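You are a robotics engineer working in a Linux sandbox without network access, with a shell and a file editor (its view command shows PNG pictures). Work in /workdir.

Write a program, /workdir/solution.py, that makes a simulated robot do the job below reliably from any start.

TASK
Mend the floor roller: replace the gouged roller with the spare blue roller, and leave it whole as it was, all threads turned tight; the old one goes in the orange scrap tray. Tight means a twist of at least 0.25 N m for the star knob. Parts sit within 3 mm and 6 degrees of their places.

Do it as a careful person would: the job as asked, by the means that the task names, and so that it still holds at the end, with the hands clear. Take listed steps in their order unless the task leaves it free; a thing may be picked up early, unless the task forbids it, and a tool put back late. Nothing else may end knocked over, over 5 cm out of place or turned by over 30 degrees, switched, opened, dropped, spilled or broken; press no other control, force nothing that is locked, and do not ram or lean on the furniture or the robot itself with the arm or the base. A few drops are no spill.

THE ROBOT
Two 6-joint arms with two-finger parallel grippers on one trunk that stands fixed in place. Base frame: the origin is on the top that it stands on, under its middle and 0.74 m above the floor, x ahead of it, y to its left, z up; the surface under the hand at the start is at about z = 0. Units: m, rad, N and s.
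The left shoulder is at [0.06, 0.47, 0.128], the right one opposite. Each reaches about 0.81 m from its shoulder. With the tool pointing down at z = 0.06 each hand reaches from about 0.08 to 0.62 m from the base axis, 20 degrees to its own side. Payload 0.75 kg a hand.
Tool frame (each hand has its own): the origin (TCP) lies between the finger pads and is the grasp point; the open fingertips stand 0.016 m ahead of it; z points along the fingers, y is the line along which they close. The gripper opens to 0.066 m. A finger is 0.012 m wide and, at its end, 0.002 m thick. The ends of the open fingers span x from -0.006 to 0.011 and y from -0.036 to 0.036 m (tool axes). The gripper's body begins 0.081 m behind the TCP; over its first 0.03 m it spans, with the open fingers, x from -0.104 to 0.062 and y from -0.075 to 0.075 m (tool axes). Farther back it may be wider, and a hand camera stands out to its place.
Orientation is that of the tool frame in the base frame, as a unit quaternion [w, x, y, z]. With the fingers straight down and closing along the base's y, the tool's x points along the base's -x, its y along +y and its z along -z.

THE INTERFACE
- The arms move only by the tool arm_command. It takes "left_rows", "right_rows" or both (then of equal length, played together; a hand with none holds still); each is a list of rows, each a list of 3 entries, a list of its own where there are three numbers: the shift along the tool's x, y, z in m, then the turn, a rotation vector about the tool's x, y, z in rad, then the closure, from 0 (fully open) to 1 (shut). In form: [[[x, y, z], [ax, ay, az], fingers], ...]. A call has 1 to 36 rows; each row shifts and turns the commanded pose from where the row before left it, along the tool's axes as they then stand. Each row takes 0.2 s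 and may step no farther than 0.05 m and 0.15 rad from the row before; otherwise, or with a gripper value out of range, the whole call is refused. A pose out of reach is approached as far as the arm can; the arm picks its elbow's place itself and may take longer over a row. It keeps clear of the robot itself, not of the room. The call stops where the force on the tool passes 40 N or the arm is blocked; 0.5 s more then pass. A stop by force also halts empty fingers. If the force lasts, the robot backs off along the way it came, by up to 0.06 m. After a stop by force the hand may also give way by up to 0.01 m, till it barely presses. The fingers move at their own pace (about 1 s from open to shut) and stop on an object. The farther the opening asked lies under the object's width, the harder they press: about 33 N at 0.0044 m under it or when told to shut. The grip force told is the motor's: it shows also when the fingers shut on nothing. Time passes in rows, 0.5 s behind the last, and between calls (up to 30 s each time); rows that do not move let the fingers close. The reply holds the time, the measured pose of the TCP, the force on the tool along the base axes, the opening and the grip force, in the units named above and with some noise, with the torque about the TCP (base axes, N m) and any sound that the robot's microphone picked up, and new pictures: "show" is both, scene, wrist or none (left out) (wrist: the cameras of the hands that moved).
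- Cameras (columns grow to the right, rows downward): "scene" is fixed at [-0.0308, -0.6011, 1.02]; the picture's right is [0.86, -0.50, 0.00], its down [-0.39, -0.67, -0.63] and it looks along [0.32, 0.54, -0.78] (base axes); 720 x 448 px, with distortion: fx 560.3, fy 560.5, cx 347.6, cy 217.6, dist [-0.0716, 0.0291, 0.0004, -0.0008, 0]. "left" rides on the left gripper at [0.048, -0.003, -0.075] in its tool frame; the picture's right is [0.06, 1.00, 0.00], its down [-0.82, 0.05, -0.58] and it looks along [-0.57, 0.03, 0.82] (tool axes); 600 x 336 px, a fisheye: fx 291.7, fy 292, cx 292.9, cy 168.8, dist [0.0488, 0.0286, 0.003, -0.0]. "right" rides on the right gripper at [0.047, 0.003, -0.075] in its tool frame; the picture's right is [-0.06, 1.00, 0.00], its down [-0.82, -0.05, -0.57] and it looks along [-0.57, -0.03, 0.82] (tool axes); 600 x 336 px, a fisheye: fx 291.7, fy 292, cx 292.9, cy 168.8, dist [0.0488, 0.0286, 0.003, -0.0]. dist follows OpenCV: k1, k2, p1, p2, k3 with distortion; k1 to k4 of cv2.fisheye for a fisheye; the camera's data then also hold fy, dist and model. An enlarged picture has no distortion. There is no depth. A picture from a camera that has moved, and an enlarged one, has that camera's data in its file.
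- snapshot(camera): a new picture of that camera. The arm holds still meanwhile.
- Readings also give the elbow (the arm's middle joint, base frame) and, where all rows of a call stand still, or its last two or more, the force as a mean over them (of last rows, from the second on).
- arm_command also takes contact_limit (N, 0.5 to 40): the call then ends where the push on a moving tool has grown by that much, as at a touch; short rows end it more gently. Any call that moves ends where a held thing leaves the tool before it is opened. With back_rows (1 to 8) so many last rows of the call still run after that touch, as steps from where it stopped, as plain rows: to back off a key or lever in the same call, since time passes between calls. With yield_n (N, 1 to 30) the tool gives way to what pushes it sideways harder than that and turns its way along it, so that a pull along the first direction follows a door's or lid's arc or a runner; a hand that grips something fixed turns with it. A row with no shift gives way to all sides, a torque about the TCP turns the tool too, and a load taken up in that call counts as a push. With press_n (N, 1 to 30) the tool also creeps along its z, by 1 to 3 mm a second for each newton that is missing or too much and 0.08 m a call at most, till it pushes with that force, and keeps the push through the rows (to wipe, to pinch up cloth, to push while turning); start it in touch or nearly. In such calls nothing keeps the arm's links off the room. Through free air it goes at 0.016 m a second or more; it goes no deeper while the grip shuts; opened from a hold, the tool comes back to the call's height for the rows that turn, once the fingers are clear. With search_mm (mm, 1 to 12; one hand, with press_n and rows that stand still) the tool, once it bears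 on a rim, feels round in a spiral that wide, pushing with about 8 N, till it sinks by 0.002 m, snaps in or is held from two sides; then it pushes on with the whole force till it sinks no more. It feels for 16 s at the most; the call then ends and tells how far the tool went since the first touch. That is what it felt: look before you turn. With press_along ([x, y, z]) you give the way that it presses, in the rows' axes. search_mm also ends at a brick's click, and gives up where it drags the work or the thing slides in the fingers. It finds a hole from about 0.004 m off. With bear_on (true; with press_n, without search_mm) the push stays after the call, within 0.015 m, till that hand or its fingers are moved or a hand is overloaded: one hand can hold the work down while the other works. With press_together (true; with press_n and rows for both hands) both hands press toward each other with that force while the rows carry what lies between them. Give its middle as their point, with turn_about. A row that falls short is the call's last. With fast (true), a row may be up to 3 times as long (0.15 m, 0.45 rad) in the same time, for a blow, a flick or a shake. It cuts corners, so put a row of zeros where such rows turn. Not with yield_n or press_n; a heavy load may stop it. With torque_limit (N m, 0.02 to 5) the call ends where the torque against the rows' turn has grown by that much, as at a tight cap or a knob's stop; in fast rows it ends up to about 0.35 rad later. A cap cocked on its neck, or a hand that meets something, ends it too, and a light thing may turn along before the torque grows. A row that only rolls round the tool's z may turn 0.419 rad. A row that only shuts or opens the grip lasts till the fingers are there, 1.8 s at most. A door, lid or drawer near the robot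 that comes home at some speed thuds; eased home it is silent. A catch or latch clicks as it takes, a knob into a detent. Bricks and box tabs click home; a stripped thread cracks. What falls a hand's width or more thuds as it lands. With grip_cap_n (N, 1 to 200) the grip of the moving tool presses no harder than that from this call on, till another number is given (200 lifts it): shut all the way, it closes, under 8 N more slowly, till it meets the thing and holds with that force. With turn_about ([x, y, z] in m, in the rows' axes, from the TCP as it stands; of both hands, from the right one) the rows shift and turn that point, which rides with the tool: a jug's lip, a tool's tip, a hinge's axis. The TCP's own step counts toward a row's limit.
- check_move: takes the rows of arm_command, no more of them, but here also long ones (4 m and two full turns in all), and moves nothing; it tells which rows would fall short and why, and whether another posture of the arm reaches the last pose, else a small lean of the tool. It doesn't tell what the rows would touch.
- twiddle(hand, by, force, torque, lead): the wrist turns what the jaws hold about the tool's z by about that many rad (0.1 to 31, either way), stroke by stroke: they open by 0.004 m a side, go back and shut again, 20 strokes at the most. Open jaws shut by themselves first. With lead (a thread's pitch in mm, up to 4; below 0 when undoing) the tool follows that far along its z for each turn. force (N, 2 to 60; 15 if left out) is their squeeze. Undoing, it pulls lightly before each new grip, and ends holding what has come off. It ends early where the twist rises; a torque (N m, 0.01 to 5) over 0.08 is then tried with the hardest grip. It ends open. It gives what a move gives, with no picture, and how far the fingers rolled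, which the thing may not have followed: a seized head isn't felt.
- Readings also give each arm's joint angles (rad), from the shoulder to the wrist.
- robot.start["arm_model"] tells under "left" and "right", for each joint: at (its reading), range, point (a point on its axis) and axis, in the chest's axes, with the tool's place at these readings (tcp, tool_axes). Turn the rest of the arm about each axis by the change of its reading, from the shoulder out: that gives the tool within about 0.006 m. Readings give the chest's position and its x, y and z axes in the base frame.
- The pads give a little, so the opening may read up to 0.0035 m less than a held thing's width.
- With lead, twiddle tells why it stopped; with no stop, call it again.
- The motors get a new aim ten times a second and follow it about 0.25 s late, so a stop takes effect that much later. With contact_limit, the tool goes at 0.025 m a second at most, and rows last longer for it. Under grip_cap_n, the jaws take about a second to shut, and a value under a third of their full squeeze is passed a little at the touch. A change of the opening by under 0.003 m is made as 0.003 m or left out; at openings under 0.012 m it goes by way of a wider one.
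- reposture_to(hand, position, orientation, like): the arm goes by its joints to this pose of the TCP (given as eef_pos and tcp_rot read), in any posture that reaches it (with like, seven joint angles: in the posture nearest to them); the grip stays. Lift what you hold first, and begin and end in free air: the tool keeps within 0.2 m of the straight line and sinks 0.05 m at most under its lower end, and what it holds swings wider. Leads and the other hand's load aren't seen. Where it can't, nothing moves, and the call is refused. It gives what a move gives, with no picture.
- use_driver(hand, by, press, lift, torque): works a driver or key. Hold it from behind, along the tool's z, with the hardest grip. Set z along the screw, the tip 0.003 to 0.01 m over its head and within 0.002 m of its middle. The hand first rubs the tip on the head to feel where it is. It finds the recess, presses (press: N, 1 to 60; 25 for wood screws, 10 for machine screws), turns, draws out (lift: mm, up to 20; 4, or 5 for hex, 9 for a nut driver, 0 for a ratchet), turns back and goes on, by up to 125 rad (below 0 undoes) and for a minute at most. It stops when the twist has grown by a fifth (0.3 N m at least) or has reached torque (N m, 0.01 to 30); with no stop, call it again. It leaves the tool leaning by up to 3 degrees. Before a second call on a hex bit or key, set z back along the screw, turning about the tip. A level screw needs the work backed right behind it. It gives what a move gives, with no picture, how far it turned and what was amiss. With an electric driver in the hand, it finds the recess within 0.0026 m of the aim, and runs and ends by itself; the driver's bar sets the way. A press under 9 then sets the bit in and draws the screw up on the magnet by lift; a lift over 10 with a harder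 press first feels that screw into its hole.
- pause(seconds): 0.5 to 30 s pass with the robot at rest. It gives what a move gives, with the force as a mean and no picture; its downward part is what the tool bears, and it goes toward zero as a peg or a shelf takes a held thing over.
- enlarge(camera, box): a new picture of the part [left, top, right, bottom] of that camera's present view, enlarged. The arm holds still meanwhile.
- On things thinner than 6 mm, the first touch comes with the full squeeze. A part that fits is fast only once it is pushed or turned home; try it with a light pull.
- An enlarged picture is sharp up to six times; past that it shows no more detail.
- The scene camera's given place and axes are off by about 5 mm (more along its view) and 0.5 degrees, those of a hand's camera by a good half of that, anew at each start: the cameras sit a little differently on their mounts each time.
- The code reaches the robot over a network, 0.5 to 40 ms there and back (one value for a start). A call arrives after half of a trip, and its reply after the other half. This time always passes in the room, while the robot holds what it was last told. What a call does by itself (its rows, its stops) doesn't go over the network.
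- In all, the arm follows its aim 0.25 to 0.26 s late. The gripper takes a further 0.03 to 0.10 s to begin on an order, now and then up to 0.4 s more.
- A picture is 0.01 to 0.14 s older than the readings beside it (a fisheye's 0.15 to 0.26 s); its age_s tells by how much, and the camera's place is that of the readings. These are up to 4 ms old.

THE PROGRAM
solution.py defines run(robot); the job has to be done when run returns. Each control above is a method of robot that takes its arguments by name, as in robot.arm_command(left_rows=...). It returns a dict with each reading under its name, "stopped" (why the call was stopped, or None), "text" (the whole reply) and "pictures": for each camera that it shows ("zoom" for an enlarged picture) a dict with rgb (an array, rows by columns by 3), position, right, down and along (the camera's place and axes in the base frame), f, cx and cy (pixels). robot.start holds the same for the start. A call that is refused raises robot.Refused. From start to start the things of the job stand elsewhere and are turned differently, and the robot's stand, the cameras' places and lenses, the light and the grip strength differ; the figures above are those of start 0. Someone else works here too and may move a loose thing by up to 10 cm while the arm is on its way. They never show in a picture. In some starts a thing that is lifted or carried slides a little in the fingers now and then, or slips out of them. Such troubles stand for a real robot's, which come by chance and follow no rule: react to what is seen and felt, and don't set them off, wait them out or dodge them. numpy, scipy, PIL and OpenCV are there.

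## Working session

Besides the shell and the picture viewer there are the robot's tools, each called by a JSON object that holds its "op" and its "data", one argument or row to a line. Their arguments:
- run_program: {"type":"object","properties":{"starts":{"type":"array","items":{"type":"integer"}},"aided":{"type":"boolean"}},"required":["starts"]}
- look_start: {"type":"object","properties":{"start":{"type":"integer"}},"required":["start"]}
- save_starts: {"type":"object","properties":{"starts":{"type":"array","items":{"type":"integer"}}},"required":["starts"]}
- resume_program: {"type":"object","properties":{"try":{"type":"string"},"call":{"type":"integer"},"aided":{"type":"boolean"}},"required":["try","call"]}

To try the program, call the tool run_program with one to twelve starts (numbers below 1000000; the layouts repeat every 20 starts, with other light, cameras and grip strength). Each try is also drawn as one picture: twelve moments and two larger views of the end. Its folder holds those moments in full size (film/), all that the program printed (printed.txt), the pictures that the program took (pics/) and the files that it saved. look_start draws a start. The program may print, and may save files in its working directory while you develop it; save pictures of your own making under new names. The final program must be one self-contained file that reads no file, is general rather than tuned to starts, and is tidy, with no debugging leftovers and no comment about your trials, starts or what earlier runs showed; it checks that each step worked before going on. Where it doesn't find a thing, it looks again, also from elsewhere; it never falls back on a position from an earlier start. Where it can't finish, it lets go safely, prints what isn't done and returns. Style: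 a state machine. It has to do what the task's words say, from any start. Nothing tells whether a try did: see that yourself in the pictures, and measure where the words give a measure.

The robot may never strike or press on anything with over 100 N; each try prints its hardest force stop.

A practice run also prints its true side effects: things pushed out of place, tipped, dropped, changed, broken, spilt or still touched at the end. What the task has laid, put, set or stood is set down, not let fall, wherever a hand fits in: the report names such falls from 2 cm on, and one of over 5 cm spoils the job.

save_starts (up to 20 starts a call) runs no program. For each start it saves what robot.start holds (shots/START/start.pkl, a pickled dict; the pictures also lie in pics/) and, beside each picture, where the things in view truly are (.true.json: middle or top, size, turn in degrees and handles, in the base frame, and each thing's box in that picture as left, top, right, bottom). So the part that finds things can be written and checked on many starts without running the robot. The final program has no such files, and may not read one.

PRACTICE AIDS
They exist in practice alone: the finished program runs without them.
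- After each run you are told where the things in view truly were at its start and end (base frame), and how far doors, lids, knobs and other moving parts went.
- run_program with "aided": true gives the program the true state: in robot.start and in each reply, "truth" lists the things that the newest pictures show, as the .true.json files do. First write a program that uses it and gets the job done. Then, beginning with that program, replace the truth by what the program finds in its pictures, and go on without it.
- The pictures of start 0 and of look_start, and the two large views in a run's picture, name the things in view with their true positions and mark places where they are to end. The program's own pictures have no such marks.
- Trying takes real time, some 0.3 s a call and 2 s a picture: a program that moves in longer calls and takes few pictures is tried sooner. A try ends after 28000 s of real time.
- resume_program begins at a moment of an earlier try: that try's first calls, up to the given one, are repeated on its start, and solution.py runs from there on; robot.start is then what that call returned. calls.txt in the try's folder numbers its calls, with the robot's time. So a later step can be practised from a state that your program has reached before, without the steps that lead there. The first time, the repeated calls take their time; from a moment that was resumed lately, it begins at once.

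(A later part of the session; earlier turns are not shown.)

```bash
cd /workdir && cat src/d_shapes.py src/e_arm.py src/g_parts.py src/h_room.py
```

```text
# ---------------------------------------------------------------- the shapes of the work (m)

def knob_ring(z, inset=0.0):
    a = np.linspace(0, 2 * math.pi, 48, endpoint=False)
    radius = 0.0188 + 0.0012 * np.cos(6 * a) - inset
    return np.column_stack([radius * np.cos(a), radius * np.sin(a), np.full(48, z)])


def lying(points, z):
    """Turns an upright cylinder so that it lies along x at height z."""
    return points[:, ::-1] + [0, 0, z]


def moved(shape, frame, seen=True):
    """A copy of a shape at another place; one that is not seen only hides."""
    return [Solid(carry(frame, s.corners), s.look if seen else None, s.creases) if isinstance(s, Solid)
            else Mark(carry(frame, s.corners), s.look if seen else None) for s in shape]


PIN_X, POST_TOP, PIN_TOP, STUD_TOP = 0.042, 0.211, 0.221, 0.230
TRAY, TRAY_FLOOR, TRAY_RIM = (-0.075, 0.075, 0.06, 0.0), 0.004, 0.03

# Loose parts have their origin under the middle of the hole that takes the axle.
ROLLER = [Solid(cylinder(0.025, 0, 0.058, 0.002), 'blue'), Mark(ring(0.0068, 0.058, count=24), 'dark')]
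SPACER = [Solid(cylinder(0.019, 0, 0.008, 0.0005), 'bright'), Mark(ring(0.0068, 0.008, count=24), 'any')]
PLATE = [Solid(block((-0.016, 0.058), (-0.016, 0.016), (0, 0.008)), 'any', True),
         Mark(ring(0.0046, 0.008, 0.0, count=24), 'any'), Mark(ring(0.0046, 0.008, PIN_X, count=24), 'any')]
KNOB = [Solid(np.vstack([knob_ring(0.0114, 0.0027), knob_ring(0.0141), knob_ring(0.0253), knob_ring(0.028, 0.0027)]), 'any'),
        Solid(cylinder(0.0097, 0, 0.014, count=24), 'any')]

# The roller's frame in its wooden jig: origin on the table under the axle, x along the handle.
FRAME = [Solid(block((-0.045, 0.2), (-0.05, 0.05), (0, 0.0116)), 'bright', True),
         Solid(block((-0.028, 0.05), (-0.029, 0.029), (0.011, 0.019))),
         Solid(block((0.038, 0.075), (-0.03, 0.03), (0.011, 0.052))),
         Solid(block((0.1597, 0.1803), (-0.029, 0.029), (0.011, 0.104))),
         Solid(block((0.16, 0.18), (0.0115, 0.03), (0.011, 0.1284)), 'bright', True),
         Solid(block((0.16, 0.18), (-0.03, -0.0115), (0.011, 0.1284)), 'bright', True),
         Solid(lying(cylinder(0.011, 0.05, 0.22, count=24), 0.115), 'any'),
         Solid(lying(cylinder(0.018, 0.2, 0.315, count=16), 0.115)),
         Solid(block((0.034, 0.0577), (-0.0157, 0.0157), (0.012, POST_TOP)), 'any', True),
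         Solid(cylinder(0.004, 0.21, PIN_TOP, 0.001, PIN_X, 24), 'any'),
         Solid(cylinder(0.006, 0.02, POST_TOP, 0.001, count=24), 'any'),
         Solid(cylinder(0.004, 0.209, STUD_TOP, 0.001, count=24), 'any'),
         Solid(cylinder(0.025, 0.02, 0.078, 0.002), 'blue'),
         Solid(cylinder(0.019, 0.078, 0.086, 0.0005), 'bright')]


def finger_shape(opening):
    """The two fingers in the tool's axes: the pointed ends, and the thick roots that only hide."""
    end = np.vstack([block((0.0086, -0.0011), (0, 0.0027), (0.016,)), block((0.0196, -0.0213), (0.0056, 0.0276), (-0.04,))])
    root = np.array([[x, y, z] for y in (0.003, 0.05)
                     for x, z in ((0.023, -0.03), (0.032, -0.045), (0.032, -0.07), (-0.03, -0.07), (-0.019, -0.035))])
    return [Solid((corners + [0, opening / 2, 0]) * [1, side, 1], look)
            for side in (1, -1) for corners, look in ((end, 'any'), (root, None))]


# ---------------------------------------------------------------- an arm

OPEN = 0.066


class Setback(Exception):
    """A step did not work out; the job is taken up again from a fresh look."""


def tool_axes(heading, tilt):
    """The tool leaning by `tilt` from straight down toward `heading`, with its camera on the upper side."""
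    z = np.array([math.sin(tilt) * math.cos(heading), math.sin(tilt) * math.sin(heading), -math.cos(tilt)])
    y = np.array([math.sin(heading), -math.cos(heading), 0.0])
    return np.column_stack([np.cross(y, z), y, z])


def line(a, b, step, turn=0.1, about=(0, 0, 0)):
    """Poses from a (left out) to b, along which the tool's point `about` goes straight."""
    begin, end = carry(a, about), carry(b, about)
    twist = spin_vector(a[:3, :3].T @ b[:3, :3])
    count = max(1, math.ceil(max(np.linalg.norm(end - begin) / step, np.linalg.norm(twist) / turn)))
    return [pose(begin + (end - begin) * s, a[:3, :3] @ spin(twist * s)) @ pose(-np.asarray(about, float))
            for s in np.arange(1, count + 1) / count]


class Arm:
    """Drives one arm to true poses, allowing for the errors of its readings and for the friction of its joints.

    `errors` holds the joints' zero errors, their passing play, and a twist of the camera on its mount."""

    BAND = np.array([3.5, 9.5, 6.0, 2.0, 2.2, 1.6]) * 1e-3
    SAG = np.array([0.0, -11.0, -7.0, 0.0, -3.0, 0.0]) * 1e-3
    PLAY = np.array([0.08, 0.1, 0.1, 0.2, 0.15, 0.2]) * DEG

    def __init__(self, robot, name):
        self.robot, self.name = robot, name
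        self.chain = Chain(robot.start, name)
        self.take(robot.start)
        self.command = self.read.copy()
        self.aim = self.q.copy()
        self.bias, self.band, self.way = self.SAG.copy(), self.BAND.copy(), np.zeros(6)
        self.width = OPEN
        self.load, self.hold = None, None
        self.lens = View(robot.start['pictures'][name])
        self.told_mount = inverse(self.read) @ self.lens.told
        self.errors = np.zeros(18)
        self.seen_at = self.q.copy()

    def take(self, reply):
        w, x, y, z = reply[self.name + '_tcp_rot']
        self.read = pose(reply[self.name + '_eef_pos'], Rotation.from_quat([x, y, z, w]).as_matrix())
        q = np.array(reply[self.name + '_joint angles'])[[0, 1, 3, 4, 5, 6]]
        weight = np.array([10.0, 10, 10, 1, 1, 1])
        slopes = self.chain.jacobian(q) * weight[:, None]
        miss = difference(self.chain.forward(q), self.read) * weight
        self.q = q + np.linalg.solve(slopes.T @ slopes + np.eye(6), slopes.T @ miss)
        self.opening = reply[self.name + '_opening']
        self.squeeze = reply[self.name + '_gripper_force']
        self.force = np.array(reply[self.name + '_contact_force'])
        self.moment = np.array(reply[self.name + '_moment'])
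        self.reply = reply

    @property
    def offsets(self):
        return self.errors[:6] + self.errors[6:12]

    @property
    def tool(self):
        return self.chain.forward(self.q + self.offsets)

    @property
    def mount(self):
        return self.told_mount @ nudge(self.errors[12:])

    @property
    def camera(self):
        return self.tool @ self.mount

    def posture(self, tool, near=None):
        """The joint readings at which the tool truly has this pose."""
        q = self.chain.solve(tool, near)
        return None if q is None else q - self.offsets

    def play(self, aims, rest=0, **options):
        """Sends joint aims as rows, where a number in their place sets the fingers' opening."""
        rows, still = [], [0.0, 0.0, 0.0]
        for aim in aims:
            if np.isscalar(aim):
                self.width = float(np.clip(aim, 0, OPEN))
                rows.append([still, still, 1 - self.width / OPEN])
                continue
            for target in line(self.command, self.chain.forward(aim), 0.045, 0.4 if options.get('fast') else 0.145):
                step = difference(self.command, target).round(4)
                rows.append([step[:3].tolist(), step[3:].tolist(), 1 - self.width / OPEN])
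                self.command = self.command @ nudge(step)
            self.aim = aim
        rows += [[still, still, 1 - self.width / OPEN]] * rest
        for first in range(0, len(rows), 36):
            self.take(self.robot.arm_command(**{self.name + '_rows': rows[first:first + 36]}, **options))
            if self.reply['stopped'] or 'out of reach' in self.reply['text']:
                self.aim, self.command, self.bias = self.q.copy(), self.read.copy(), self.SAG.copy()
                return self.reply['stopped'] or 'out of reach'
        return None

    def reposture(self, q):
        """Goes to a posture by the robot's own means, which leaves the commanded pose exactly known."""
        aim = q + self.bias
        command = self.chain.forward(aim)
        x, y, z, w = Rotation.from_matrix(command[:3, :3]).as_quat()
        self.take(self.robot.reposture_to(hand=self.name, position=command[:3, 3].tolist(), orientation=[w, x, y, z],
                                          like=np.insert(aim, 2, 0).tolist()))
        self.aim, self.command = (self.q.copy(), self.read.copy()) if self.reply['stopped'] else (aim, command)

    def drive(self, postures, rest=0, **options):
        """Goes through postures, with each joint's aim ahead of it by the lead that overcomes its friction."""
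        aims, last = [], self.q
        self.way = np.zeros(6)
        lead = np.clip(self.aim - self.q, self.bias - self.band, self.bias + self.band)
        for q in postures:
            if not np.isscalar(q):
                going = np.abs(q - last) > 0.0006
                self.way = np.where(going, np.sign(q - last), self.way)
                lead = np.where(going, self.bias + self.way * self.band, lead)
                last = np.where(going, q, last)
            aims.append(q if np.isscalar(q) else last + lead)
        return self.play(aims, rest, **options)

    def learn(self):
        """Notes the leads at which the joints have come to rest in free air."""
        surprise = (self.aim - self.q - self.bias - self.way * self.band) * np.abs(self.way)
        self.bias += 0.45 * surprise
        self.band = np.clip(self.band + 0.1 * surprise * self.way, 0.5 * self.BAND, 1.6 * self.BAND)

    def postures(self, poses):
        """Postures for tool poses; finger openings among them are passed on."""
        out, last = [], self.q
        for item in poses:
            if not np.isscalar(item):
                item = last = self.posture(item, last)
                if last is None or self.chain.room(last) < 0.02:
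                    raise Setback('a pose is out of the %s arm\'s reach' % self.name)
            out.append(item)
        return out

    def follow(self, postures, rest=0, free=True, **options):
        """Drives through postures where nothing should stop the arm."""
        stopped = self.drive(postures, rest, **options)
        if stopped:
            raise Setback('the %s arm was stopped: %s' % (self.name, stopped))
        if free:
            self.learn()

    def move(self, target, step=0.02, turn=0.1, rest=0, free=True, **options):
        """Moves the tool straight to a pose."""
        self.follow(self.postures(line(self.tool, target, step, turn)), rest, free, **options)

    def settle(self, target, within=1.1 * MM, point=(0, 0, 0), tries=3):
        """Corrects the pose in small steps until the tool's `point` is where the target has it."""
        for _ in range(tries):
            miss = difference(self.tool @ pose(point), target @ pose(point))
            askew = np.linalg.norm(miss[3:]) > 0.6 * DEG
            if np.linalg.norm(miss[:3]) < within and not askew:
                break
            slopes = adjoint(pose(-np.asarray(point, float))) @ self.chain.jacobian(self.q + self.offsets)
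            weight = np.array([1, 1, 1, 0.1, 0.1, 0.1])
            best = None
            for joints in ([0, 1, 2, 3, 4, 5],) if askew else ([0], [1], [2], [0, 1], [0, 2], [1, 2], [0, 1, 2]):
                weight[3:] = 0.1 if askew else 0.0
                step = np.zeros(6)
                rows = slopes[:, joints] * weight[:, None]
                step[joints] = np.linalg.solve(rows.T @ rows + 1e-5 * np.eye(len(joints)), rows.T @ (miss * weight))
                cost = np.linalg.norm((miss - slopes @ step) * weight) + 0.15 * MM * len(joints)
                if best is None or cost < best[0]:
                    best = cost, step
            self.follow([self.q + best[1]])

    def grip(self, width, **options):
        """Sets the fingers' opening."""
        self.play([width], **options)


# ---------------------------------------------------------------- what is known of arms and jig

class Calibration:
    """A Kalman filter over both arms' errors and the jig's place (x, y, z, yaw)."""

    def __init__(self, arms):
        self.arms = arms
        self.place = np.zeros(4)
        arm = np.concatenate([np.array([1.0, 0.6, 0.7, 2.5, 2.0, 2.0]) * DEG, Arm.PLAY, [2.2 * MM] * 3, [0.2 * DEG] * 3])
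        self.covariance = np.diag(np.concatenate([arm, arm, [0.02, 0.02, 1 * MM, 5 * DEG]]) ** 2)

    @property
    def jig(self):
        return placed(*self.place)

    def state(self):
        return np.concatenate([arm.errors for arm in self.arms] + [self.place])

    def adopt(self, state):
        self.arms[0].errors, self.arms[1].errors, self.place = np.split(state.copy(), [18, 36])

    def age(self, arm):
        """The joints' play changes as the arm moves."""
        keep = math.exp(-0.05 - np.linalg.norm(arm.q - arm.seen_at) / 0.6)
        part = np.arange(6, 12) + 18 * self.arms.index(arm)
        arm.errors[6:12] *= keep
        self.covariance[part] *= keep
        self.covariance[:, part] *= keep
        self.covariance[part, part] += (1 - keep ** 2) * Arm.PLAY ** 2
        arm.seen_at = arm.q.copy()

    def slopes(self, predict):
        """A predicted frame, and its twist by each number of the state."""
        state, frame, out = self.state(), predict(), np.zeros((6, 40))
        for index in range(40):
            self.adopt(state + 1e-6 * (np.arange(40) == index))
            out[:, index] = difference(frame, predict()) / 1e-6
        self.adopt(state)
        return frame, out

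    def expect(self, predict):
        frame, slopes = self.slopes(predict)
        return frame, slopes @ self.covariance @ slopes.T

    def update(self, predict, fit, floor):
        noise = np.linalg.inv(fit.information + np.eye(6)) + floor
        before = self.state()
        for _ in range(3):
            frame, slopes = self.slopes(predict)
            gain = self.covariance @ slopes.T @ np.linalg.inv(slopes @ self.covariance @ slopes.T + noise)
            self.adopt(before + gain @ (difference(frame, fit.frame) + slopes @ (self.state() - before)))
        self.covariance -= gain @ slopes @ self.covariance
        self.covariance = (self.covariance + self.covariance.T) / 2


# ---------------------------------------------------------------- the loose parts

def grasp_pose(tilt, tool_point, part_point):
    """The tool's pose in a part's frame. It leans along the part's x, with the camera on its upper side where the
    tilt is positive and on its lower side where it is negative."""
    return pose(part_point, tool_axes(0 if tilt > 0 else math.pi, tilt)) @ pose(-np.asarray(tool_point, float))


def turns(count):
    return [placed(0, 0, 0, 2 * math.pi * k / count) for k in range(count)]


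@dataclasses.dataclass(eq=False)
class Kind:
    shape: list
    height: float
    outline: tuple    # seen from above, as `footprint` takes it
    width: float      # between the fingers
    opening: float    # of the fingers on their way to it
    standoff: float   # the hand's height over its grasp while it looks at it
    grasp: np.ndarray
    turns: list       # frames, in its own, that give the same body
    leeway: float     # how far the hand's heading may be from the handle's while the part is on the axle
    rims: tuple       # heights at which it may catch on its way down the axle

    @property
    def middle(self):
        return np.array([(self.outline[0] + self.outline[1]) / 2, 0, self.height / 2])

    @property
    def radius(self):
        return math.hypot((self.outline[1] - self.outline[0]) / 2 + self.outline[3], self.outline[2])


ROLLERS = Kind(ROLLER, 0.058, (0, 0, 0, 0.025), 0.05, OPEN, 0.07,
               grasp_pose(50 * DEG, (0.003, 0, 0.008), (0, 0, 0.045)), turns(36), 31 * DEG, (STUD_TOP, POST_TOP))
SPACERS = Kind(SPACER, 0.008, (0, 0, 0, 0.019), 0.038, 0.046, 0.045,
               grasp_pose(-20 * DEG, (0.0055, 0, 0.016), (0, 0, 0.0023)), turns(36), 21 * DEG, (STUD_TOP, POST_TOP))
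PLATES = Kind(PLATE, 0.008, (-0.016, 0.058, 0.016, 0), 0.032, 0.046, 0.055,
              grasp_pose(30 * DEG, (-0.0011, 0, 0.016), (0.02, 0, 0.0015)),
              [np.eye(4), placed(PIN_X, 0, 0, math.pi)], 5 * DEG, (STUD_TOP, PIN_TOP))
KNOBS = Kind(KNOB, 0.028, (0, 0, 0, 0.02), 0.038, 0.05, 0.045,
             grasp_pose(-15 * DEG, (0, 0, 0), (0, 0, 0.0225)), turns(6), math.pi, ())


@dataclasses.dataclass(eq=False)
class Part:
    name: str
    kind: Kind
    seat: float                 # the height of its underside on the axle
    where: str = 'axle'         # or 'table', 'tray', 'hand', 'unknown'
    frame: np.ndarray = None    # on the axle in the jig's axes, else in the base frame
    doubt: float = 0.012        # how far it may be from that frame
    handler: Arm = None         # the arm that put it there


# ---------------------------------------------------------------- keeping clear

def hand_balls(width):
    """Balls (x, y, z, radius) in the tool's axes that fill out the hand."""
    finger = [(0.004, 0.003, 0.008, 0.008), (0.001, 0.008, -0.012, 0.015), (0, 0.016, -0.04, 0.024), (0, 0.02, -0.065, 0.03)]
    balls = [(x, side * (width / 2 + y), z, radius) for x, y, z, radius in finger for side in (1, -1)]
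    balls += [(0, y, -0.1, 0.03) for y in (-0.055, 0, 0.055)]
    return np.array(balls + [(0.048, 0, -0.082, 0.022), (-0.085, 0, -0.1, 0.028), (0, 0, -0.135, 0.045)])


def load_balls(kind, hold):
    """The same for a part held at `hold` in the tool's axes."""
    low, high, half, radius = kind.outline
    size = max(half, radius)
    points = [(x, 0, z) for x in (low + half, high - half) for z in (min(size, kind.height) / 2, kind.height / 2)]
    return np.column_stack([carry(hold, points), np.full(len(points), size * 1.1)])


def arm_balls(arm, q, balls):
    """The hand's balls and those of the forearm in the base frame."""
    tool, points, _ = arm.chain.frames(q + arm.offsets)
    forearm = [np.append(points[3] + (points[2] - points[3]) * s, 0.042) for s in (0, 0.2, 0.4)]
    return np.vstack([np.column_stack([carry(tool, balls[:, :3]), balls[:, 3]]), forearm])


class Obstacles:
    """Distances to what stands on the table, from a map of heights."""

    LEVELS = np.arange(0.01, 0.4, 0.01)

    def __init__(self, heights):
        self.away = CELL * np.stack([cv2.distanceTransform((heights < z - 0.005).astype(np.uint8), cv2.DIST_L2, 5)
                                     for z in self.LEVELS], axis=-1)

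    def gaps(self, balls):
        above = np.maximum(balls[:, 2:3] - self.LEVELS, 0)
        return np.hypot(self.away[cell_of(balls)], above).min(axis=1) - balls[:, 3]


def strain(arm, poses, balls, obstacles):
    """How awkward it is for an arm to work through these tool poses; infinite where it cannot."""
    worst = 0.0
    for tool in poses:
        q = arm.posture(tool)
        room = -1 if q is None else arm.chain.room(q)
        if room < 0.05:
            return math.inf
        crowding = np.linalg.norm(np.maximum(0.035 - obstacles.gaps(arm_balls(arm, q, balls)), 0), 6) / 0.017
        worst = max(worst, (max(0.35 - room, 0) / 0.2) ** 2 + crowding ** 3 + 0.1 * q[3] ** 2)
    return worst


def sweep(a, b):
    """Postures from a (left out) to b, with all joints turning evenly."""
    count = max(1, math.ceil(np.max(np.abs(b - a) / [0.07, 0.07, 0.08, 0.12, 0.12, 0.12])))
    return [a + (b - a) * s for s in np.arange(1, count + 1) / count]


def climb(arm, tool, height, pace=0.025):
    """Postures from a pose straight up to a height, as far as they are in reach."""
    out = []
    for step in [tool] + line(tool, shifted(tool, UP * max(height - tool[2, 3], 0)), pace):
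        q = arm.posture(step)
        if q is None or arm.chain.room(q) < (0.08 if out else 0.02):
            break
        if not out or np.abs(q - out[-1]).max() > 1e-4:
            out.append(q)
    return out


def route(arm, target, balls, obstacles):
    """Postures that lead straight up, over whatever is in the way, and straight down to the target."""
    best = math.inf, None
    for height in np.arange(0.0, 0.43, 0.03):
        up, down = climb(arm, arm.tool, height) or [arm.q], climb(arm, target, height)
        if not down:
            raise Setback('a pose is out of the %s arm\'s reach' % arm.name)
        across = sweep(up[-1], down[-1])
        clouds = [arm_balls(arm, q, balls) for q in [up[-1]] + across]
        gaps = np.array([np.minimum(obstacles.gaps(cloud), cloud[:, 2] - cloud[:, 3]) for cloud in clouds])
        crowding = np.linalg.norm(np.maximum(0.025 - gaps.min(axis=0), 0))
        if crowding < best[0] - 0.002 and np.all(gaps > np.minimum(gaps[[0, -1]].min(axis=0), 0) - 0.005):
            best = crowding, up[1:] + up[-1:] * (len(up) > 1) + across + down[::-1] * (len(down) > 1)
        if best[0] <= 0.002:
            break
    if best[1] is None:
        raise Setback('the %s arm has no clear way' % arm.name)
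    return best[1]
```

```bash
cd /workdir && cat src/f_table.py src/i_place.py; cat dev/debug.py dev/st.py dev/mk.sh dev/build.sh dev/tools.py dev/ed.py
```

```text
# ---------------------------------------------------------------- the table from above

CELL = 0.005
GRID = np.stack(np.meshgrid(np.arange(-0.1, 0.7, CELL), np.arange(-0.7, 0.7, CELL), indexing='ij'), axis=-1)
MIDDLE = (np.abs(GRID[..., 0] - 0.2) < 0.25) & (np.abs(GRID[..., 1]) < 0.35)


def cell_of(points):
    index = np.round((np.asarray(points)[..., :2] - GRID[0, 0]) / CELL).astype(int)
    return tuple(np.moveaxis(np.clip(index, 0, np.array(GRID.shape[:2]) - 1), -1, 0))


def footprint(outline, frame, margin=0.0, cells=GRID):
    """The cells under an outline: a rounded rectangle, given as least x, greatest x, half width and radius."""
    x, y = np.moveaxis((cells - frame[:2, 3]) @ spin(UP * yaw_of(frame))[:2, :2], -1, 0)
    low, high, half, radius = outline
    return np.hypot(x - np.clip(x, low, high), y - np.clip(y, -half, half)) <= radius + margin + 1e-6


def stamp(outline, yaw=0.0, margin=0.0):
    return footprint(outline, placed(0, 0, 0, yaw), margin, np.moveaxis(np.mgrid[-22:23, -22:23], 0, -1) * CELL)


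def mean_under(layer, kernel):
    return cv2.filter2D(layer.astype(np.float32), -1, (kernel / kernel.sum()).astype(np.float32),
                        borderType=cv2.BORDER_CONSTANT)


def peaks(score, floor, apart):
    """Places of the highest scores above a floor, the best first."""
    score = score.copy()
    while score.max() > floor:
        place = GRID[np.unravel_index(score.argmax(), score.shape)]
        yield place
        score[np.linalg.norm(GRID - place, axis=-1) < apart] = floor


class Overview:
    """A picture whose pixels are sorted by material. `covers` lists (shape, frame in the camera's axes, margin)
    for what rides with the camera; `camera` is a function that gives the camera's pose."""

    def __init__(self, view, camera, covers=()):
        self.view, self.camera = view, camera
        pixels = np.stack(np.meshgrid(*(np.arange(0, n, 4) for n in view.size)), axis=-1)
        far = view.rays(pixels).reshape(-1, 3) * 0.3
        clear = np.ones(len(far), bool)
        for shape, frame, margin in covers:
            back = inverse(frame)
            for solid in shape:
                clear &= ~solid.hides(back[:3, 3], carry(back, far), margin)
        self.clear = cv2.resize(clear.reshape(pixels.shape[:2]).astype(np.uint8), tuple(view.size.tolist()))
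        where, seen = self.pixels(0.0)
        table = np.median(view.log[where][seen & MIDDLE], axis=0) if (seen & MIDDLE).any() else 0.0
        red, green, blue = np.moveaxis(view.log - table, -1, 0)
        self.masks = {'bare': (np.abs(red - blue) < 0.2) & (np.abs(red - green) < 0.1) & (green > -0.6) & (green < 0.3),
                      'blue': (blue - red > 0.75) & (blue - green > 0.35),
                      'orange': (red - blue > 0.4) & (red - green > 0.15)}
        self.masks['other'] = ~(self.masks['bare'] | self.masks['blue'] | self.masks['orange'])

    def pixels(self, height):
        """The pixels of the grid's cells at a height, and which of them are in sight."""
        points = np.concatenate([GRID, np.full(GRID.shape[:2] + (1,), height)], axis=-1)
        local = carry(inverse(self.camera()), points)
        u, v = np.moveaxis(np.round(self.view.project(local)).astype(int), -1, 0)
        where = np.clip(v, 0, self.view.size[1] - 1), np.clip(u, 0, self.view.size[0] - 1)
        return where, (where[0] == v) & (where[1] == u) & (local[..., 2] > 0.02) & (self.clear[where] > 0)

    def shows(self, material, height):
        """The cells of the grid that, at this height, lie in line with the material."""
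        where, seen = self.pixels(height)
        return self.masks[material][where] & seen


def bare_table(views, height=0.0):
    return np.any([view.shows('bare', height) for view in views], axis=0)


def stack_likeness(view):
    """From -1 to 1, how much each cell looks like the foot of the column of rollers."""
    return np.min([mean_under(sum(view.shows('blue', z) * 1.0 - view.shows('bare', z) for z in heights) / 3,
                              stamp((0, 0, 0, 0.02))) for heights in ((0.025, 0.05, 0.075), (0.16, 0.185, 0.21))], axis=0)


def find_stacks(views):
    """Likely places of the column of rollers, by views whose aim may be off by some centimetres."""
    scores = [stack_likeness(view) for view in views]
    slack = stamp((0, 0, 0, 0.03)).astype(np.uint8)
    return list(peaks(sum(cv2.dilate(score, slack) + 0.2 * score for score in scores), 0.3, 0.07))[:3]


def find_tray(views):
    """The tray's frame, or None."""
    orange = np.clip(sum(view.shows('orange', 0.02) * 1.0 - view.shows('bare', 0.02) for view in views), -1, 1)
    best = 0.35, None
    for yaw in np.arange(0, 180, 7.5) * DEG:
        score = mean_under(orange, stamp(TRAY, yaw))
        if score.max() > best[0]:
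            best = score.max(), placed(*GRID[score > score.max() - 0.02].mean(axis=0), 0, yaw)
    return best[1]


def find_loose(views, kind, free):
    """Likely frames of a loose part that stands on one of the `free` cells, the likeliest first."""
    material = 'blue' if kind.shape is ROLLER else 'other'
    shown = [view.shows(material, kind.height * 0.6) for view in views]
    belied = sum(view.shows('bare', kind.height * 0.6) * 0.3 for view in views)
    yaws = np.arange(0, 180, 15) * DEG if kind.shape is PLATE else [0.0]
    scores = []
    for yaw in yaws:
        inner = stamp(kind.outline, yaw)
        around = stamp(kind.outline, yaw, 0.035) & ~stamp(kind.outline, yaw, 0.02)
        scores.append(sum(np.maximum(mean_under(s, inner) - 1.5 * mean_under(s, around), 0) for s in shown)
                      - mean_under(belied, inner))
    return [placed(*place, 0, yaws[np.argmax([score[cell_of(place)] for score in scores])])
            for place in itertools.islice(peaks(np.max(scores, axis=0) * free, 0.3, 0.05), 4)]


def relief(views):
    """How high each cell may be built up: to the first height at which some view sees the bare table past it."""
    heights, closed = np.zeros(GRID.shape[:2]), np.ones(GRID.shape[:2], bool)
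    for z in np.arange(0, 0.26, 0.03):
        closed &= ~bare_table(views, z)
        heights[closed] = z + 0.03
    return cv2.morphologyEx(heights, cv2.MORPH_OPEN, np.ones((3, 3), np.uint8))


# ---------------------------------------------------------------- what is known of the workplace

# Outlines and heights, in the jig's frame, of its board, the axle with its rollers, the post and the handle.
JIG_BLOCKS = [((-0.045, 0.2, 0.05, 0), 0.02), ((0, 0, 0, 0.025), 0.23), ((0.03, 0.06, 0.02, 0), 0.225),
              ((0.035, 0.315, 0.03, 0), 0.135)]
MAST_BLOCKS = [((0, 0, 0, 0.045), 0.09), ((-0.03, -0.005, 0, 0.02), 0.17), ((-0.1, -0.035, 0, 0.02), 0.39)]
ARM_BASE = (-0.1, 0.0, 0, 0.09), 0.15
JIG_EXTENT = np.vstack([block((-0.045, 0.2), (-0.05, 0.05), (0,)), block((-0.025, 0.058), (-0.025, 0.025), (STUD_TOP,))])
FOUND = 0.4    # the least share of an outline that lies on edges where the thing is truly there


class Workplace:
    """The arms, the parts and the table, with the looks that keep the knowledge of them up to date."""

    def __init__(self, robot):
        self.robot = robot
        self.arms = [Arm(robot, 'left'), Arm(robot, 'right')]
        self.calibration = Calibration(self.arms)
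        self.knob = Part('star knob', KNOBS, 0.219)
        self.plate = Part('side plate', PLATES, POST_TOP)
        self.roller = Part('outer roller', ROLLERS, 0.152)
        self.spacer = Part('spacer', SPACERS, 0.144)
        self.gouged = Part('gouged roller', ROLLERS, 0.086)
        self.spare = Part('spare roller', ROLLERS, 0.086, 'unknown')
        self.parts = [self.knob, self.plate, self.roller, self.spacer, self.gouged, self.spare]
        for part in self.parts:
            part.frame = placed(0, 0, part.seat)
        self.tray = None
        self.jig_found = False
        self.foreign = np.full(GRID.shape[:2], 0.27)
        self.bare = np.zeros(GRID.shape[:2], bool)

    @property
    def jig(self):
        return self.calibration.jig

    def absolute(self, where, frame):
        """Frames on the axle are kept in the jig's axes, all others in the base frame."""
        return self.jig @ frame if where == 'axle' else frame

    def spot(self, part):
        return self.absolute(part.where, part.frame)

    def blocks(self, without=()):
        """Outline, frame and height of each known thing on the table."""
        out = [(outline, np.eye(4), top) for outline, top in MAST_BLOCKS]
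        out += [(ARM_BASE[0], pose(arm.chain.shoulder), ARM_BASE[1]) for arm in self.arms]
        if self.jig_found and 'axle' not in without:
            out += [(outline, self.jig, top) for outline, top in JIG_BLOCKS]
            out += [(KNOBS.outline, self.jig, self.knob.frame[2, 3] + KNOBS.height)] * (self.knob.where == 'axle')
        if self.tray is not None and 'tray' not in without:
            out.append((TRAY, self.tray, TRAY_RIM))
        return out + [(part.kind.outline, part.frame, part.kind.height + 0.004) for part in self.parts
                      if part.where in ('table', 'tray') and part not in without]

    def taken(self, margin, without=()):
        return np.any([footprint(outline, frame, margin) for outline, frame, _ in self.blocks(without)], axis=0)

    def obstacles(self, without=()):
        heights = self.foreign.copy()
        for outline, frame, top in self.blocks(without):
            heights = np.maximum(heights, footprint(outline, frame, CELL / 2) * top)
        return Obstacles(heights)

    def chart(self, views):
        """Notes where the table is bare, and the heights of what is none of the known things."""
        self.bare = bare_table(views)
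        self.foreign = relief(views) * ~self.taken(0.03)

    # ------------------------------------------------------------ pictures

    def covers(self, arm, load=True):
        """What rides with a hand's camera and may hide things from it."""
        back = inverse(arm.mount)
        out = [(finger_shape(arm.opening), back, 1 * MM)]
        return out + [(arm.load.kind.shape, back @ arm.hold, 1.5 * MM)] if arm.load and load else out

    def overview(self, arm=None):
        """A wide picture from a hand, or else from the scene camera."""
        name = arm.name if arm else 'scene'
        view = View(self.robot.snapshot(camera=name)['pictures'][name])
        if not arm:
            return Overview(view, lambda: view.told)
        q = arm.q.copy()
        return Overview(view, lambda: arm.chain.forward(q + arm.errors[:6]) @ arm.mount,
                        [(shape, frame, 4 * MM) for shape, frame, _ in self.covers(arm)])

    def close_up(self, arm, points, margin=25):
        pixels = arm.lens.project(carry(inverse(arm.camera), points))
        low = np.clip(pixels.min(axis=0) - margin, 0, arm.lens.size - 60)
        high = np.clip(pixels.max(axis=0) + margin, low + 60, arm.lens.size)
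        return View(self.robot.enlarge(camera=arm.name, box=[int(v) for v in (*low, *high)])['pictures']['zoom'])

    def assembly(self, without=None):
        """The roller's frame with the parts that are on its axle."""
        return FRAME + [solid for part in self.parts if part.where == 'axle' and part is not without
                        for solid in moved(part.kind.shape, part.frame, part is not self.knob)]

    # ------------------------------------------------------------ looks

    def sight_fingers(self, arm):
        """Finds where the camera sits on its hand."""
        shape = finger_shape(arm.opening)
        tips = np.vstack([shape[0].corners[:4], shape[2].corners[:4], [-0.015, 0, -0.02]])
        view = self.close_up(arm, carry(arm.tool, tips))
        frame, covariance = self.calibration.expect(lambda: inverse(arm.mount))
        fit = locate(view, shape, frame, 2 * covariance + spread(0.3 * MM, 0.05 * DEG))
        if fit.score > FOUND:
            self.calibration.update(lambda: inverse(arm.mount), fit, spread(0.2 * MM, 0.1 * DEG))
        return fit.score > FOUND

    def tray_in_place(self, arm):
        view = self.overview(arm)
        astray = view.shows('orange', 0.02) & ~footprint(TRAY, self.tray, 0.02)
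        return np.sum(astray | view.shows('bare', 0.02) & footprint(TRAY, self.tray, -0.02)) * CELL ** 2 < 0.0008

    def fit_jig(self, arm, view, without=None):
        frame, covariance = self.calibration.expect(lambda: inverse(arm.camera) @ self.jig)
        return locate(view, self.assembly(without), frame, 2 * covariance + spread(1 * MM, 0.2 * DEG), self.covers(arm))

    def adopt_jig(self, arm, fit):
        at_top = adjoint(pose((0, 0, 0.2)))
        self.calibration.update(lambda: inverse(arm.camera) @ self.jig, fit, at_top @ spread(0.15 * MM, 0.05 * DEG) @ at_top.T)

    def sight_jig(self, arm, without=None):
        """Renews the arm's calibration by the jig; gives the picture, or None where the jig does not show in it."""
        self.calibration.age(arm)
        view = self.close_up(arm, carry(self.jig, JIG_EXTENT), 12)
        fit = self.fit_jig(arm, view, without)
        if fit.score < FOUND:
            return None
        self.adopt_jig(arm, fit)
        return view

    def discover_jig(self, arm, place):
        """Looks for the jig near a place, whichever way its handle points."""
        self.calibration.place[:2] = place
        view, best = self.close_up(arm, carry(placed(*place), block((-0.2, 0.2), (-0.2, 0.2), (0,)))), (Fit(None), 0.0)
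        for yaw in sorted(np.arange(-175, 180, 25) * DEG, key=abs):
            self.calibration.place[3] = yaw
            best = max(best, (self.fit_jig(arm, view), yaw), key=lambda pair: pair[0].score)
            if best[0].score > 0.55:
                break
        self.jig_found = best[0].score > 0.45
        if self.jig_found:
            self.calibration.place[3] = best[1]
            self.adopt_jig(arm, best[0])

    def sight_part(self, arm, part, frame, covariance, view=None):
        """The frame of a part that is expected near `frame`, or None."""
        reach = 2 * math.sqrt(covariance[0, 0])
        extent = np.vstack([solid.corners for solid in part.kind.shape])
        view = view or self.close_up(arm, np.vstack([carry(frame, extent + shift)
                                                     for shift in block((-reach, reach), (-reach, reach), (0,))]))
        back = inverse(arm.camera)
        others = self.covers(arm, part is not arm.load) + [(self.assembly(part), back @ self.jig, -0.3 * MM)]
        fit = locate(view, part.kind.shape, back @ frame, covariance, others)
        return arm.camera @ fit.frame if fit.score > FOUND else None

    def sight_standing(self, arm, part, frame, doubt):
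        """The same for a part that stands on the table or in the tray."""
        yaw = {PLATES: min(3 * DEG + 15 * doubt, 12 * DEG), KNOBS: min(4 * DEG + 25 * doubt, 20 * DEG)}.get(part.kind, 1e-4)
        found = self.sight_part(arm, part, frame, spread([doubt, doubt, 0.5 * MM + 0.3 * doubt], [0.7 * DEG, 0.7 * DEG, yaw]))
        return None if found is None else placed(*found[:3, 3], yaw_of(found))

    def sight_seated(self, arm, part, view=None):
        """The frame in the jig's axes of a part on the axle, or None."""
        lifted, yaw = (3 * MM, 15 * DEG) if part is self.knob else (1 * MM, 0.5 * DEG)
        found = self.sight_part(arm, part, self.jig @ part.frame, spread([1 * MM, 1 * MM, lifted], [DEG, DEG, yaw]), view)
        return None if found is None else inverse(self.jig) @ found

    def sight_load(self, arm):
        """Renews how the part in the hand lies between the fingers."""
        kind = arm.load.kind
        pinch = adjoint(pose(carry(kind.grasp, (0, 0, 0.012))))
        yaw = {PLATES: 1 * DEG, KNOBS: 5 * DEG}.get(kind, 1e-4)
        found = self.sight_part(arm, arm.load, arm.tool @ arm.hold,
                                pinch @ spread([3 * MM, 0.7 * MM, 3 * MM], [0.7 * DEG, 4 * DEG, yaw]) @ pinch.T)
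        if found is not None:
            arm.hold = inverse(arm.tool) @ found
        return found is not None


# ---- development hooks
import pickle as _pickle, time as _time
_T0=_time.time();_LOG=open('log.txt','w',buffering=1);_N=[0];_TRUTH={};_CALLS=[0]
np.set_printoptions(suppress=True,linewidth=220,precision=4)
def log(*a): print('[%d]'%_CALLS[0],*a,file=_LOG)
class _Spy:
    def __init__(s,r): s._r=r;s.start=r.start;s.Refused=r.Refused
    def __getattr__(s,k):
        f=getattr(s._r,k)
        def g(**kw):
            _CALLS[0]+=1
            if _time.time()-_T0>2700 or _CALLS[0]>1100: raise RuntimeError('dev watchdog')
            r=f(**kw)
            if 'truth' in r: _TRUTH.update({(t['name'],round(t['centre'][2],2) if t['name'] in ('blue roller','spacer') else 0):t for t in r['truth']})
            extra=[l for l in r['text'].split('\n') if not l.startswith(('left_','right_','chest','t:','left joints','right joints')) and 'times; it has' not in l]
            if extra or r['stopped']: log('   reply',k,r.get('t'),r['stopped'],extra)
            return r
        return g
def _draw(view,items,gamma=0.7):
    im=np.ascontiguousarray((255*(view.rgb[:,:,::-1]/255.)**gamma).astype(np.uint8))
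    for shape,frame,others in items:
        o=Outline(view,shape,frame,others)
        if len(o.points)==0: continue
        px,n,_=o.lay(frame);off,st=o.match(px,n,1.2)
        for p,d,s in zip(px,off,st):
            cv2.circle(im,tuple(int(round(v*16)) for v in p),16,(0,255,0) if abs(d)<1.2 and s>0.4 else (0,0,255),-1,cv2.LINE_AA,4)
    return im
_locate=locate
def locate(view,shape,prior,covariance,others=(),**kw):
    f=_locate(view,shape,prior,covariance,others,**kw);_N[0]+=1
    name=next((k for k,v in globals().items() if v is shape),'fingers' if len(shape)==4 else 'jig')
    d=difference(prior,f.frame)
    log('   fit',_N[0],name,'score %.2f n %d'%(f.score,f.count),'moved',(d[:3]*1e3).round(1),(d[3:]/DEG).round(1))
    im=_draw(view,[(shape,f.frame,others)]);cv2.putText(im,'%d c%d %s %.2f'%(_N[0],_CALLS[0],name,f.score),(5,20),0,0.7,(0,255,255),2)
    cv2.imwrite('fit%03d.jpg'%_N[0],im,[1,85])
    return f
def rep(a,tag='',target=None,point=(0,0,0)):
    T=a.tool;s=''
    if target is not None: s='miss %s %s'%(((carry(T,point)-carry(target,point))*1e3).round(1),(spin_vector(T[:3,:3]@target[:3,:3].T)/DEG).round(1))
    log(tag,a.name,'t',a.reply['t'],'tcp',(T[:3,3]*1e3).round(1),s,'lead',((a.aim-a.q)*1e3).round(0),'F',a.force,'M',a.moment,'w %.1f g %.0f'%(a.opening*1e3,a.squeeze))
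_play=Arm.play
def _p(a,aims,rest=0,**o):
    r=_play(a,aims,rest,**o)
    last=[x for x in aims if not np.isscalar(x)]
    import sys;f=sys._getframe(1)
    while f and not isinstance(f.f_locals.get('self'),Job): f=f.f_back
    T=a.tool;W=getattr(a,'_want',None);s=''
    if W is not None and last:
        W=a.chain.forward(W+a.offsets);s='miss %s %s'%(((T[:3,3]-W[:3,3])*1e3).round(1),(spin_vector(T[:3,:3]@W[:3,:3].T)/DEG).round(1))
    if a.load and _JOB: s+=' held %s'%((inverse(_JOB[0].site.jig)@T@a.hold)[:3,3]*1e3).round(1)
    log(' ',f.f_code.co_name if f else '',a.name[0],len(aims),'t %.0f'%a.reply['t'],(T[:3,3]*1e3).round(0),s,'lead',((a.aim-a.q)*1e3).round(0),'F',a.force.round(0),'Mz',a.moment[2],'t6 %.2f'%(-a.moment@T[:3,2]),'w %.1f g %.0f'%(a.opening*1e3,a.squeeze))
    return r
Arm.play=_p
_drive=Arm.drive
def _d(a,postures,rest=0,**o):
    a._want=([x for x in postures if not np.isscalar(x)] or [None])[-1]
    return _drive(a,postures,rest,**o)
Arm.drive=_d
_JOB=[];_KINDS={'R':ROLLERS,'S':SPACERS,'P':PLATES,'K':KNOBS}
class _P(_pickle.Pickler):
    def persistent_id(s,o):
        if isinstance(o,_Spy): return 'robot'
        if isinstance(o,Kind): return next(k for k,v in _KINDS.items() if v is o)
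        if isinstance(o,View): return 'lens'+next(a.name for a in _JOB[0].site.arms if a.lens is o)
        if isinstance(o,type) and globals().get(o.__name__) is o and o.__name__[0].isupper(): return 'cls'+o.__name__
        if isinstance(o,dict) and 'text' in o and 't' in o: return 'reply'
def _dump(job,name):
    import io,zlib;b=io.BytesIO()
    lens={a.name:{k:v for k,v in vars(a.lens).items() if k not in ('rgb','log')} for a in job.site.arms}
    _P(b).dump(job);_pickle.dump((name,_CALLS[0],_N[0],lens,zlib.compress(b.getvalue())),open('s%03d_%s.pkl'%(_CALLS[0],name),'wb'))
def _load(blob,robot):
    import io,zlib
    name,_CALLS[0],_N[0],lens,z=_pickle.loads(blob)
    class U(_pickle.Unpickler):
        def persistent_load(s,k):
            if k=='robot': return robot
            if k=='reply': return robot.start
            if k.startswith('cls'): return globals()[k[3:]]
            if k.startswith('lens'): v=View.__new__(View);vars(v).update(lens[k[4:]]);return v
            return _KINDS[k]
    return U(io.BytesIO(zlib.decompress(z))).load(),name
def _wrap(name):
    f=getattr(Job,name)
    def g(job):
        if name in ('plan','bring','find','grasp','thread_on','screw','recover','search','start_thread','tighten'):
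            try: _dump(job,name)
            except Exception as e: log('dump failed',repr(e))
        if _time.time()-_T0>2700: raise RuntimeError('dev watchdog')
        log('==',name,*([job.part.name,'->',job.goal] if job.moves else []),job.arm.name,'t %.0f'%max(a.reply.get('t',0) for a in job.site.arms),'cpu %.0f'%_time.process_time())
        if _STOP and _STOP(job,name): print('dev stop at',name);return None
        try: r=f(job)
        except Exception as e: log('   !!',repr(e));raise
        if name in ('survey',): log('   jig',job.site.calibration.place,'tray',job.site.tray[:2,3],'spare',job.site.spare.frame[:2,3],'err',[(a.errors[:6]/DEG).round(1) for a in job.site.arms])
        if name=='plan' and job.moves: log('   take',job.part.frame[:3,3],'%.0f'%(yaw_of(job.part.frame)/DEG),'put',job.target[:3,3],'%.0f'%(yaw_of(job.target)/DEG),job.arm.name)
        if job.arm.load and name in ('bring','grasp'): d=difference(inverse(job.part.kind.grasp),job.arm.hold);log('   hold',(d[:3]*1e3).round(1),(d[3:]/DEG).round(1))
        return r
    g.__name__=name;setattr(Job,name,g)
for _n in 'begin survey search plan find grasp lift bring set_down thread_on release check unscrew start_thread screw tighten recover finish give_up search_axle search_tray right_up'.split():
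    if hasattr(Job,_n): _wrap(_n)
_seated=Workplace.sight_seated
def _ss(site,arm,part,*a,**k):
    r=_seated(site,arm,part,*a,**k)
    if r is not None: log('   seated',part.name,(r[:3,3]*1e3).round(1),'tilt',(r[:2,2]/DEG).round(1),'yaw %.0f'%(yaw_of(r)/DEG))
    return r
Workplace.sight_seated=_ss
_STOP=globals().get('_STOP');_RESUME=globals().get('_RESUME')
def run(robot):
    t=_time.time();robot=_Spy(robot)
    try:
        if _RESUME:
            import base64;job,name=_load(base64.b64decode(_RESUME),robot)
        else: job,name=Job(robot),'begin'
        _JOB[:]=[job];job.run(getattr(job,name))
    except Exception as e:
        import traceback; log(traceback.format_exc()); print('CRASH',repr(e)[:200],[(f.name,f.lineno) for f in traceback.extract_tb(e.__traceback__)][-3:])
    finally: print('real %.0f s, calls %d'%(_time.time()-t,_CALLS[0]))
# load a dumped job offline: job=state('runs/X/sNNN_name.pkl')
import sys,os,pickle;sys.path.insert(0,'/workdir/dev')
from tools import *
G=load();G['__name__']='sol'
_cwd=os.getcwd();os.makedirs('/tmp/w',exist_ok=True);os.chdir('/tmp/w');exec(open('/workdir/dev/debug.py').read(),G);os.chdir(_cwd)
G['locate']=G['_locate']
globals().update({k:v for k,v in G.items() if not k.startswith('__')})
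class Rb:
    start={'t':0};Refused=KeyError
def state(path):
    job,name=G['_load'](open(path,'rb').read(),Rb());G['_JOB'][:]=[job];return job
#!/bin/bash
# mk.sh [stop-expression of job,name] [resume pickle]
cd /workdir; : > /tmp/extra.py
[ -n "$1" ] && echo "_STOP=lambda job,name: $1" >> /tmp/extra.py
[ -n "$2" ] && echo "_RESUME='$(base64 -w0 $2)'" >> /tmp/extra.py
dev/build.sh /tmp/extra.py
#!/bin/bash
# build.sh [extra main file] : dev build ; build.sh final : clean build
cd /workdir
if [ "$1" = final ]; then cat src/*.py > solution.py
elif [ -n "$1" ]; then cat src/*.py "$@" dev/debug.py > solution.py
else cat src/*.py dev/debug.py > solution.py; fi
python3 -m py_compile solution.py && wc -l solution.py
import sys,pickle,glob,json,time
sys.path.insert(0,'/workdir/dev')
from mont import mont
def load(*names):
    g={}
    for f in sorted(glob.glob('/workdir/src/*.py')):
        if not names or f.split('/')[-1][0] in names: exec(compile(open(f).read(),f,'exec'),g)
    return g
def pic(path):
    import cv2
    d=json.load(open(path[:-4]+'.json'));d['rgb']=cv2.imread(path)[:,:,::-1];return d
def edit(path,*pairs):
    path='/workdir/'+path;s=open(path).read()
    for a,b in pairs:
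        assert s.count(a)>=1,(path,a)
        s=s.replace(a,b)
    open(path,'w').write(s)
def between(path,a,b,new):
    path='/workdir/'+path;s=open(path).read();i=s.index(a);j=s.index(b,i) if b else len(s)
    open(path,'w').write(s[:i]+new+s[j:])
```

```bash
cd /workdir; ls runs | tail -20; cp -r src src_bak_017; nproc; free -g
```

```text
012_start41
012_start50
013_start41
013_start44
013_start48
014_start41
015_start41
016_start41
017_start60
017_start62
017_start63
017_start65
017_start66
017_start67
017_start69
017_start71
017_start72
017_start73
017_start75
017_start78
2
               total        used        free      shared  buff/cache   available
Mem:               3           0           3           0           0           3
Swap:              0           0           0
```

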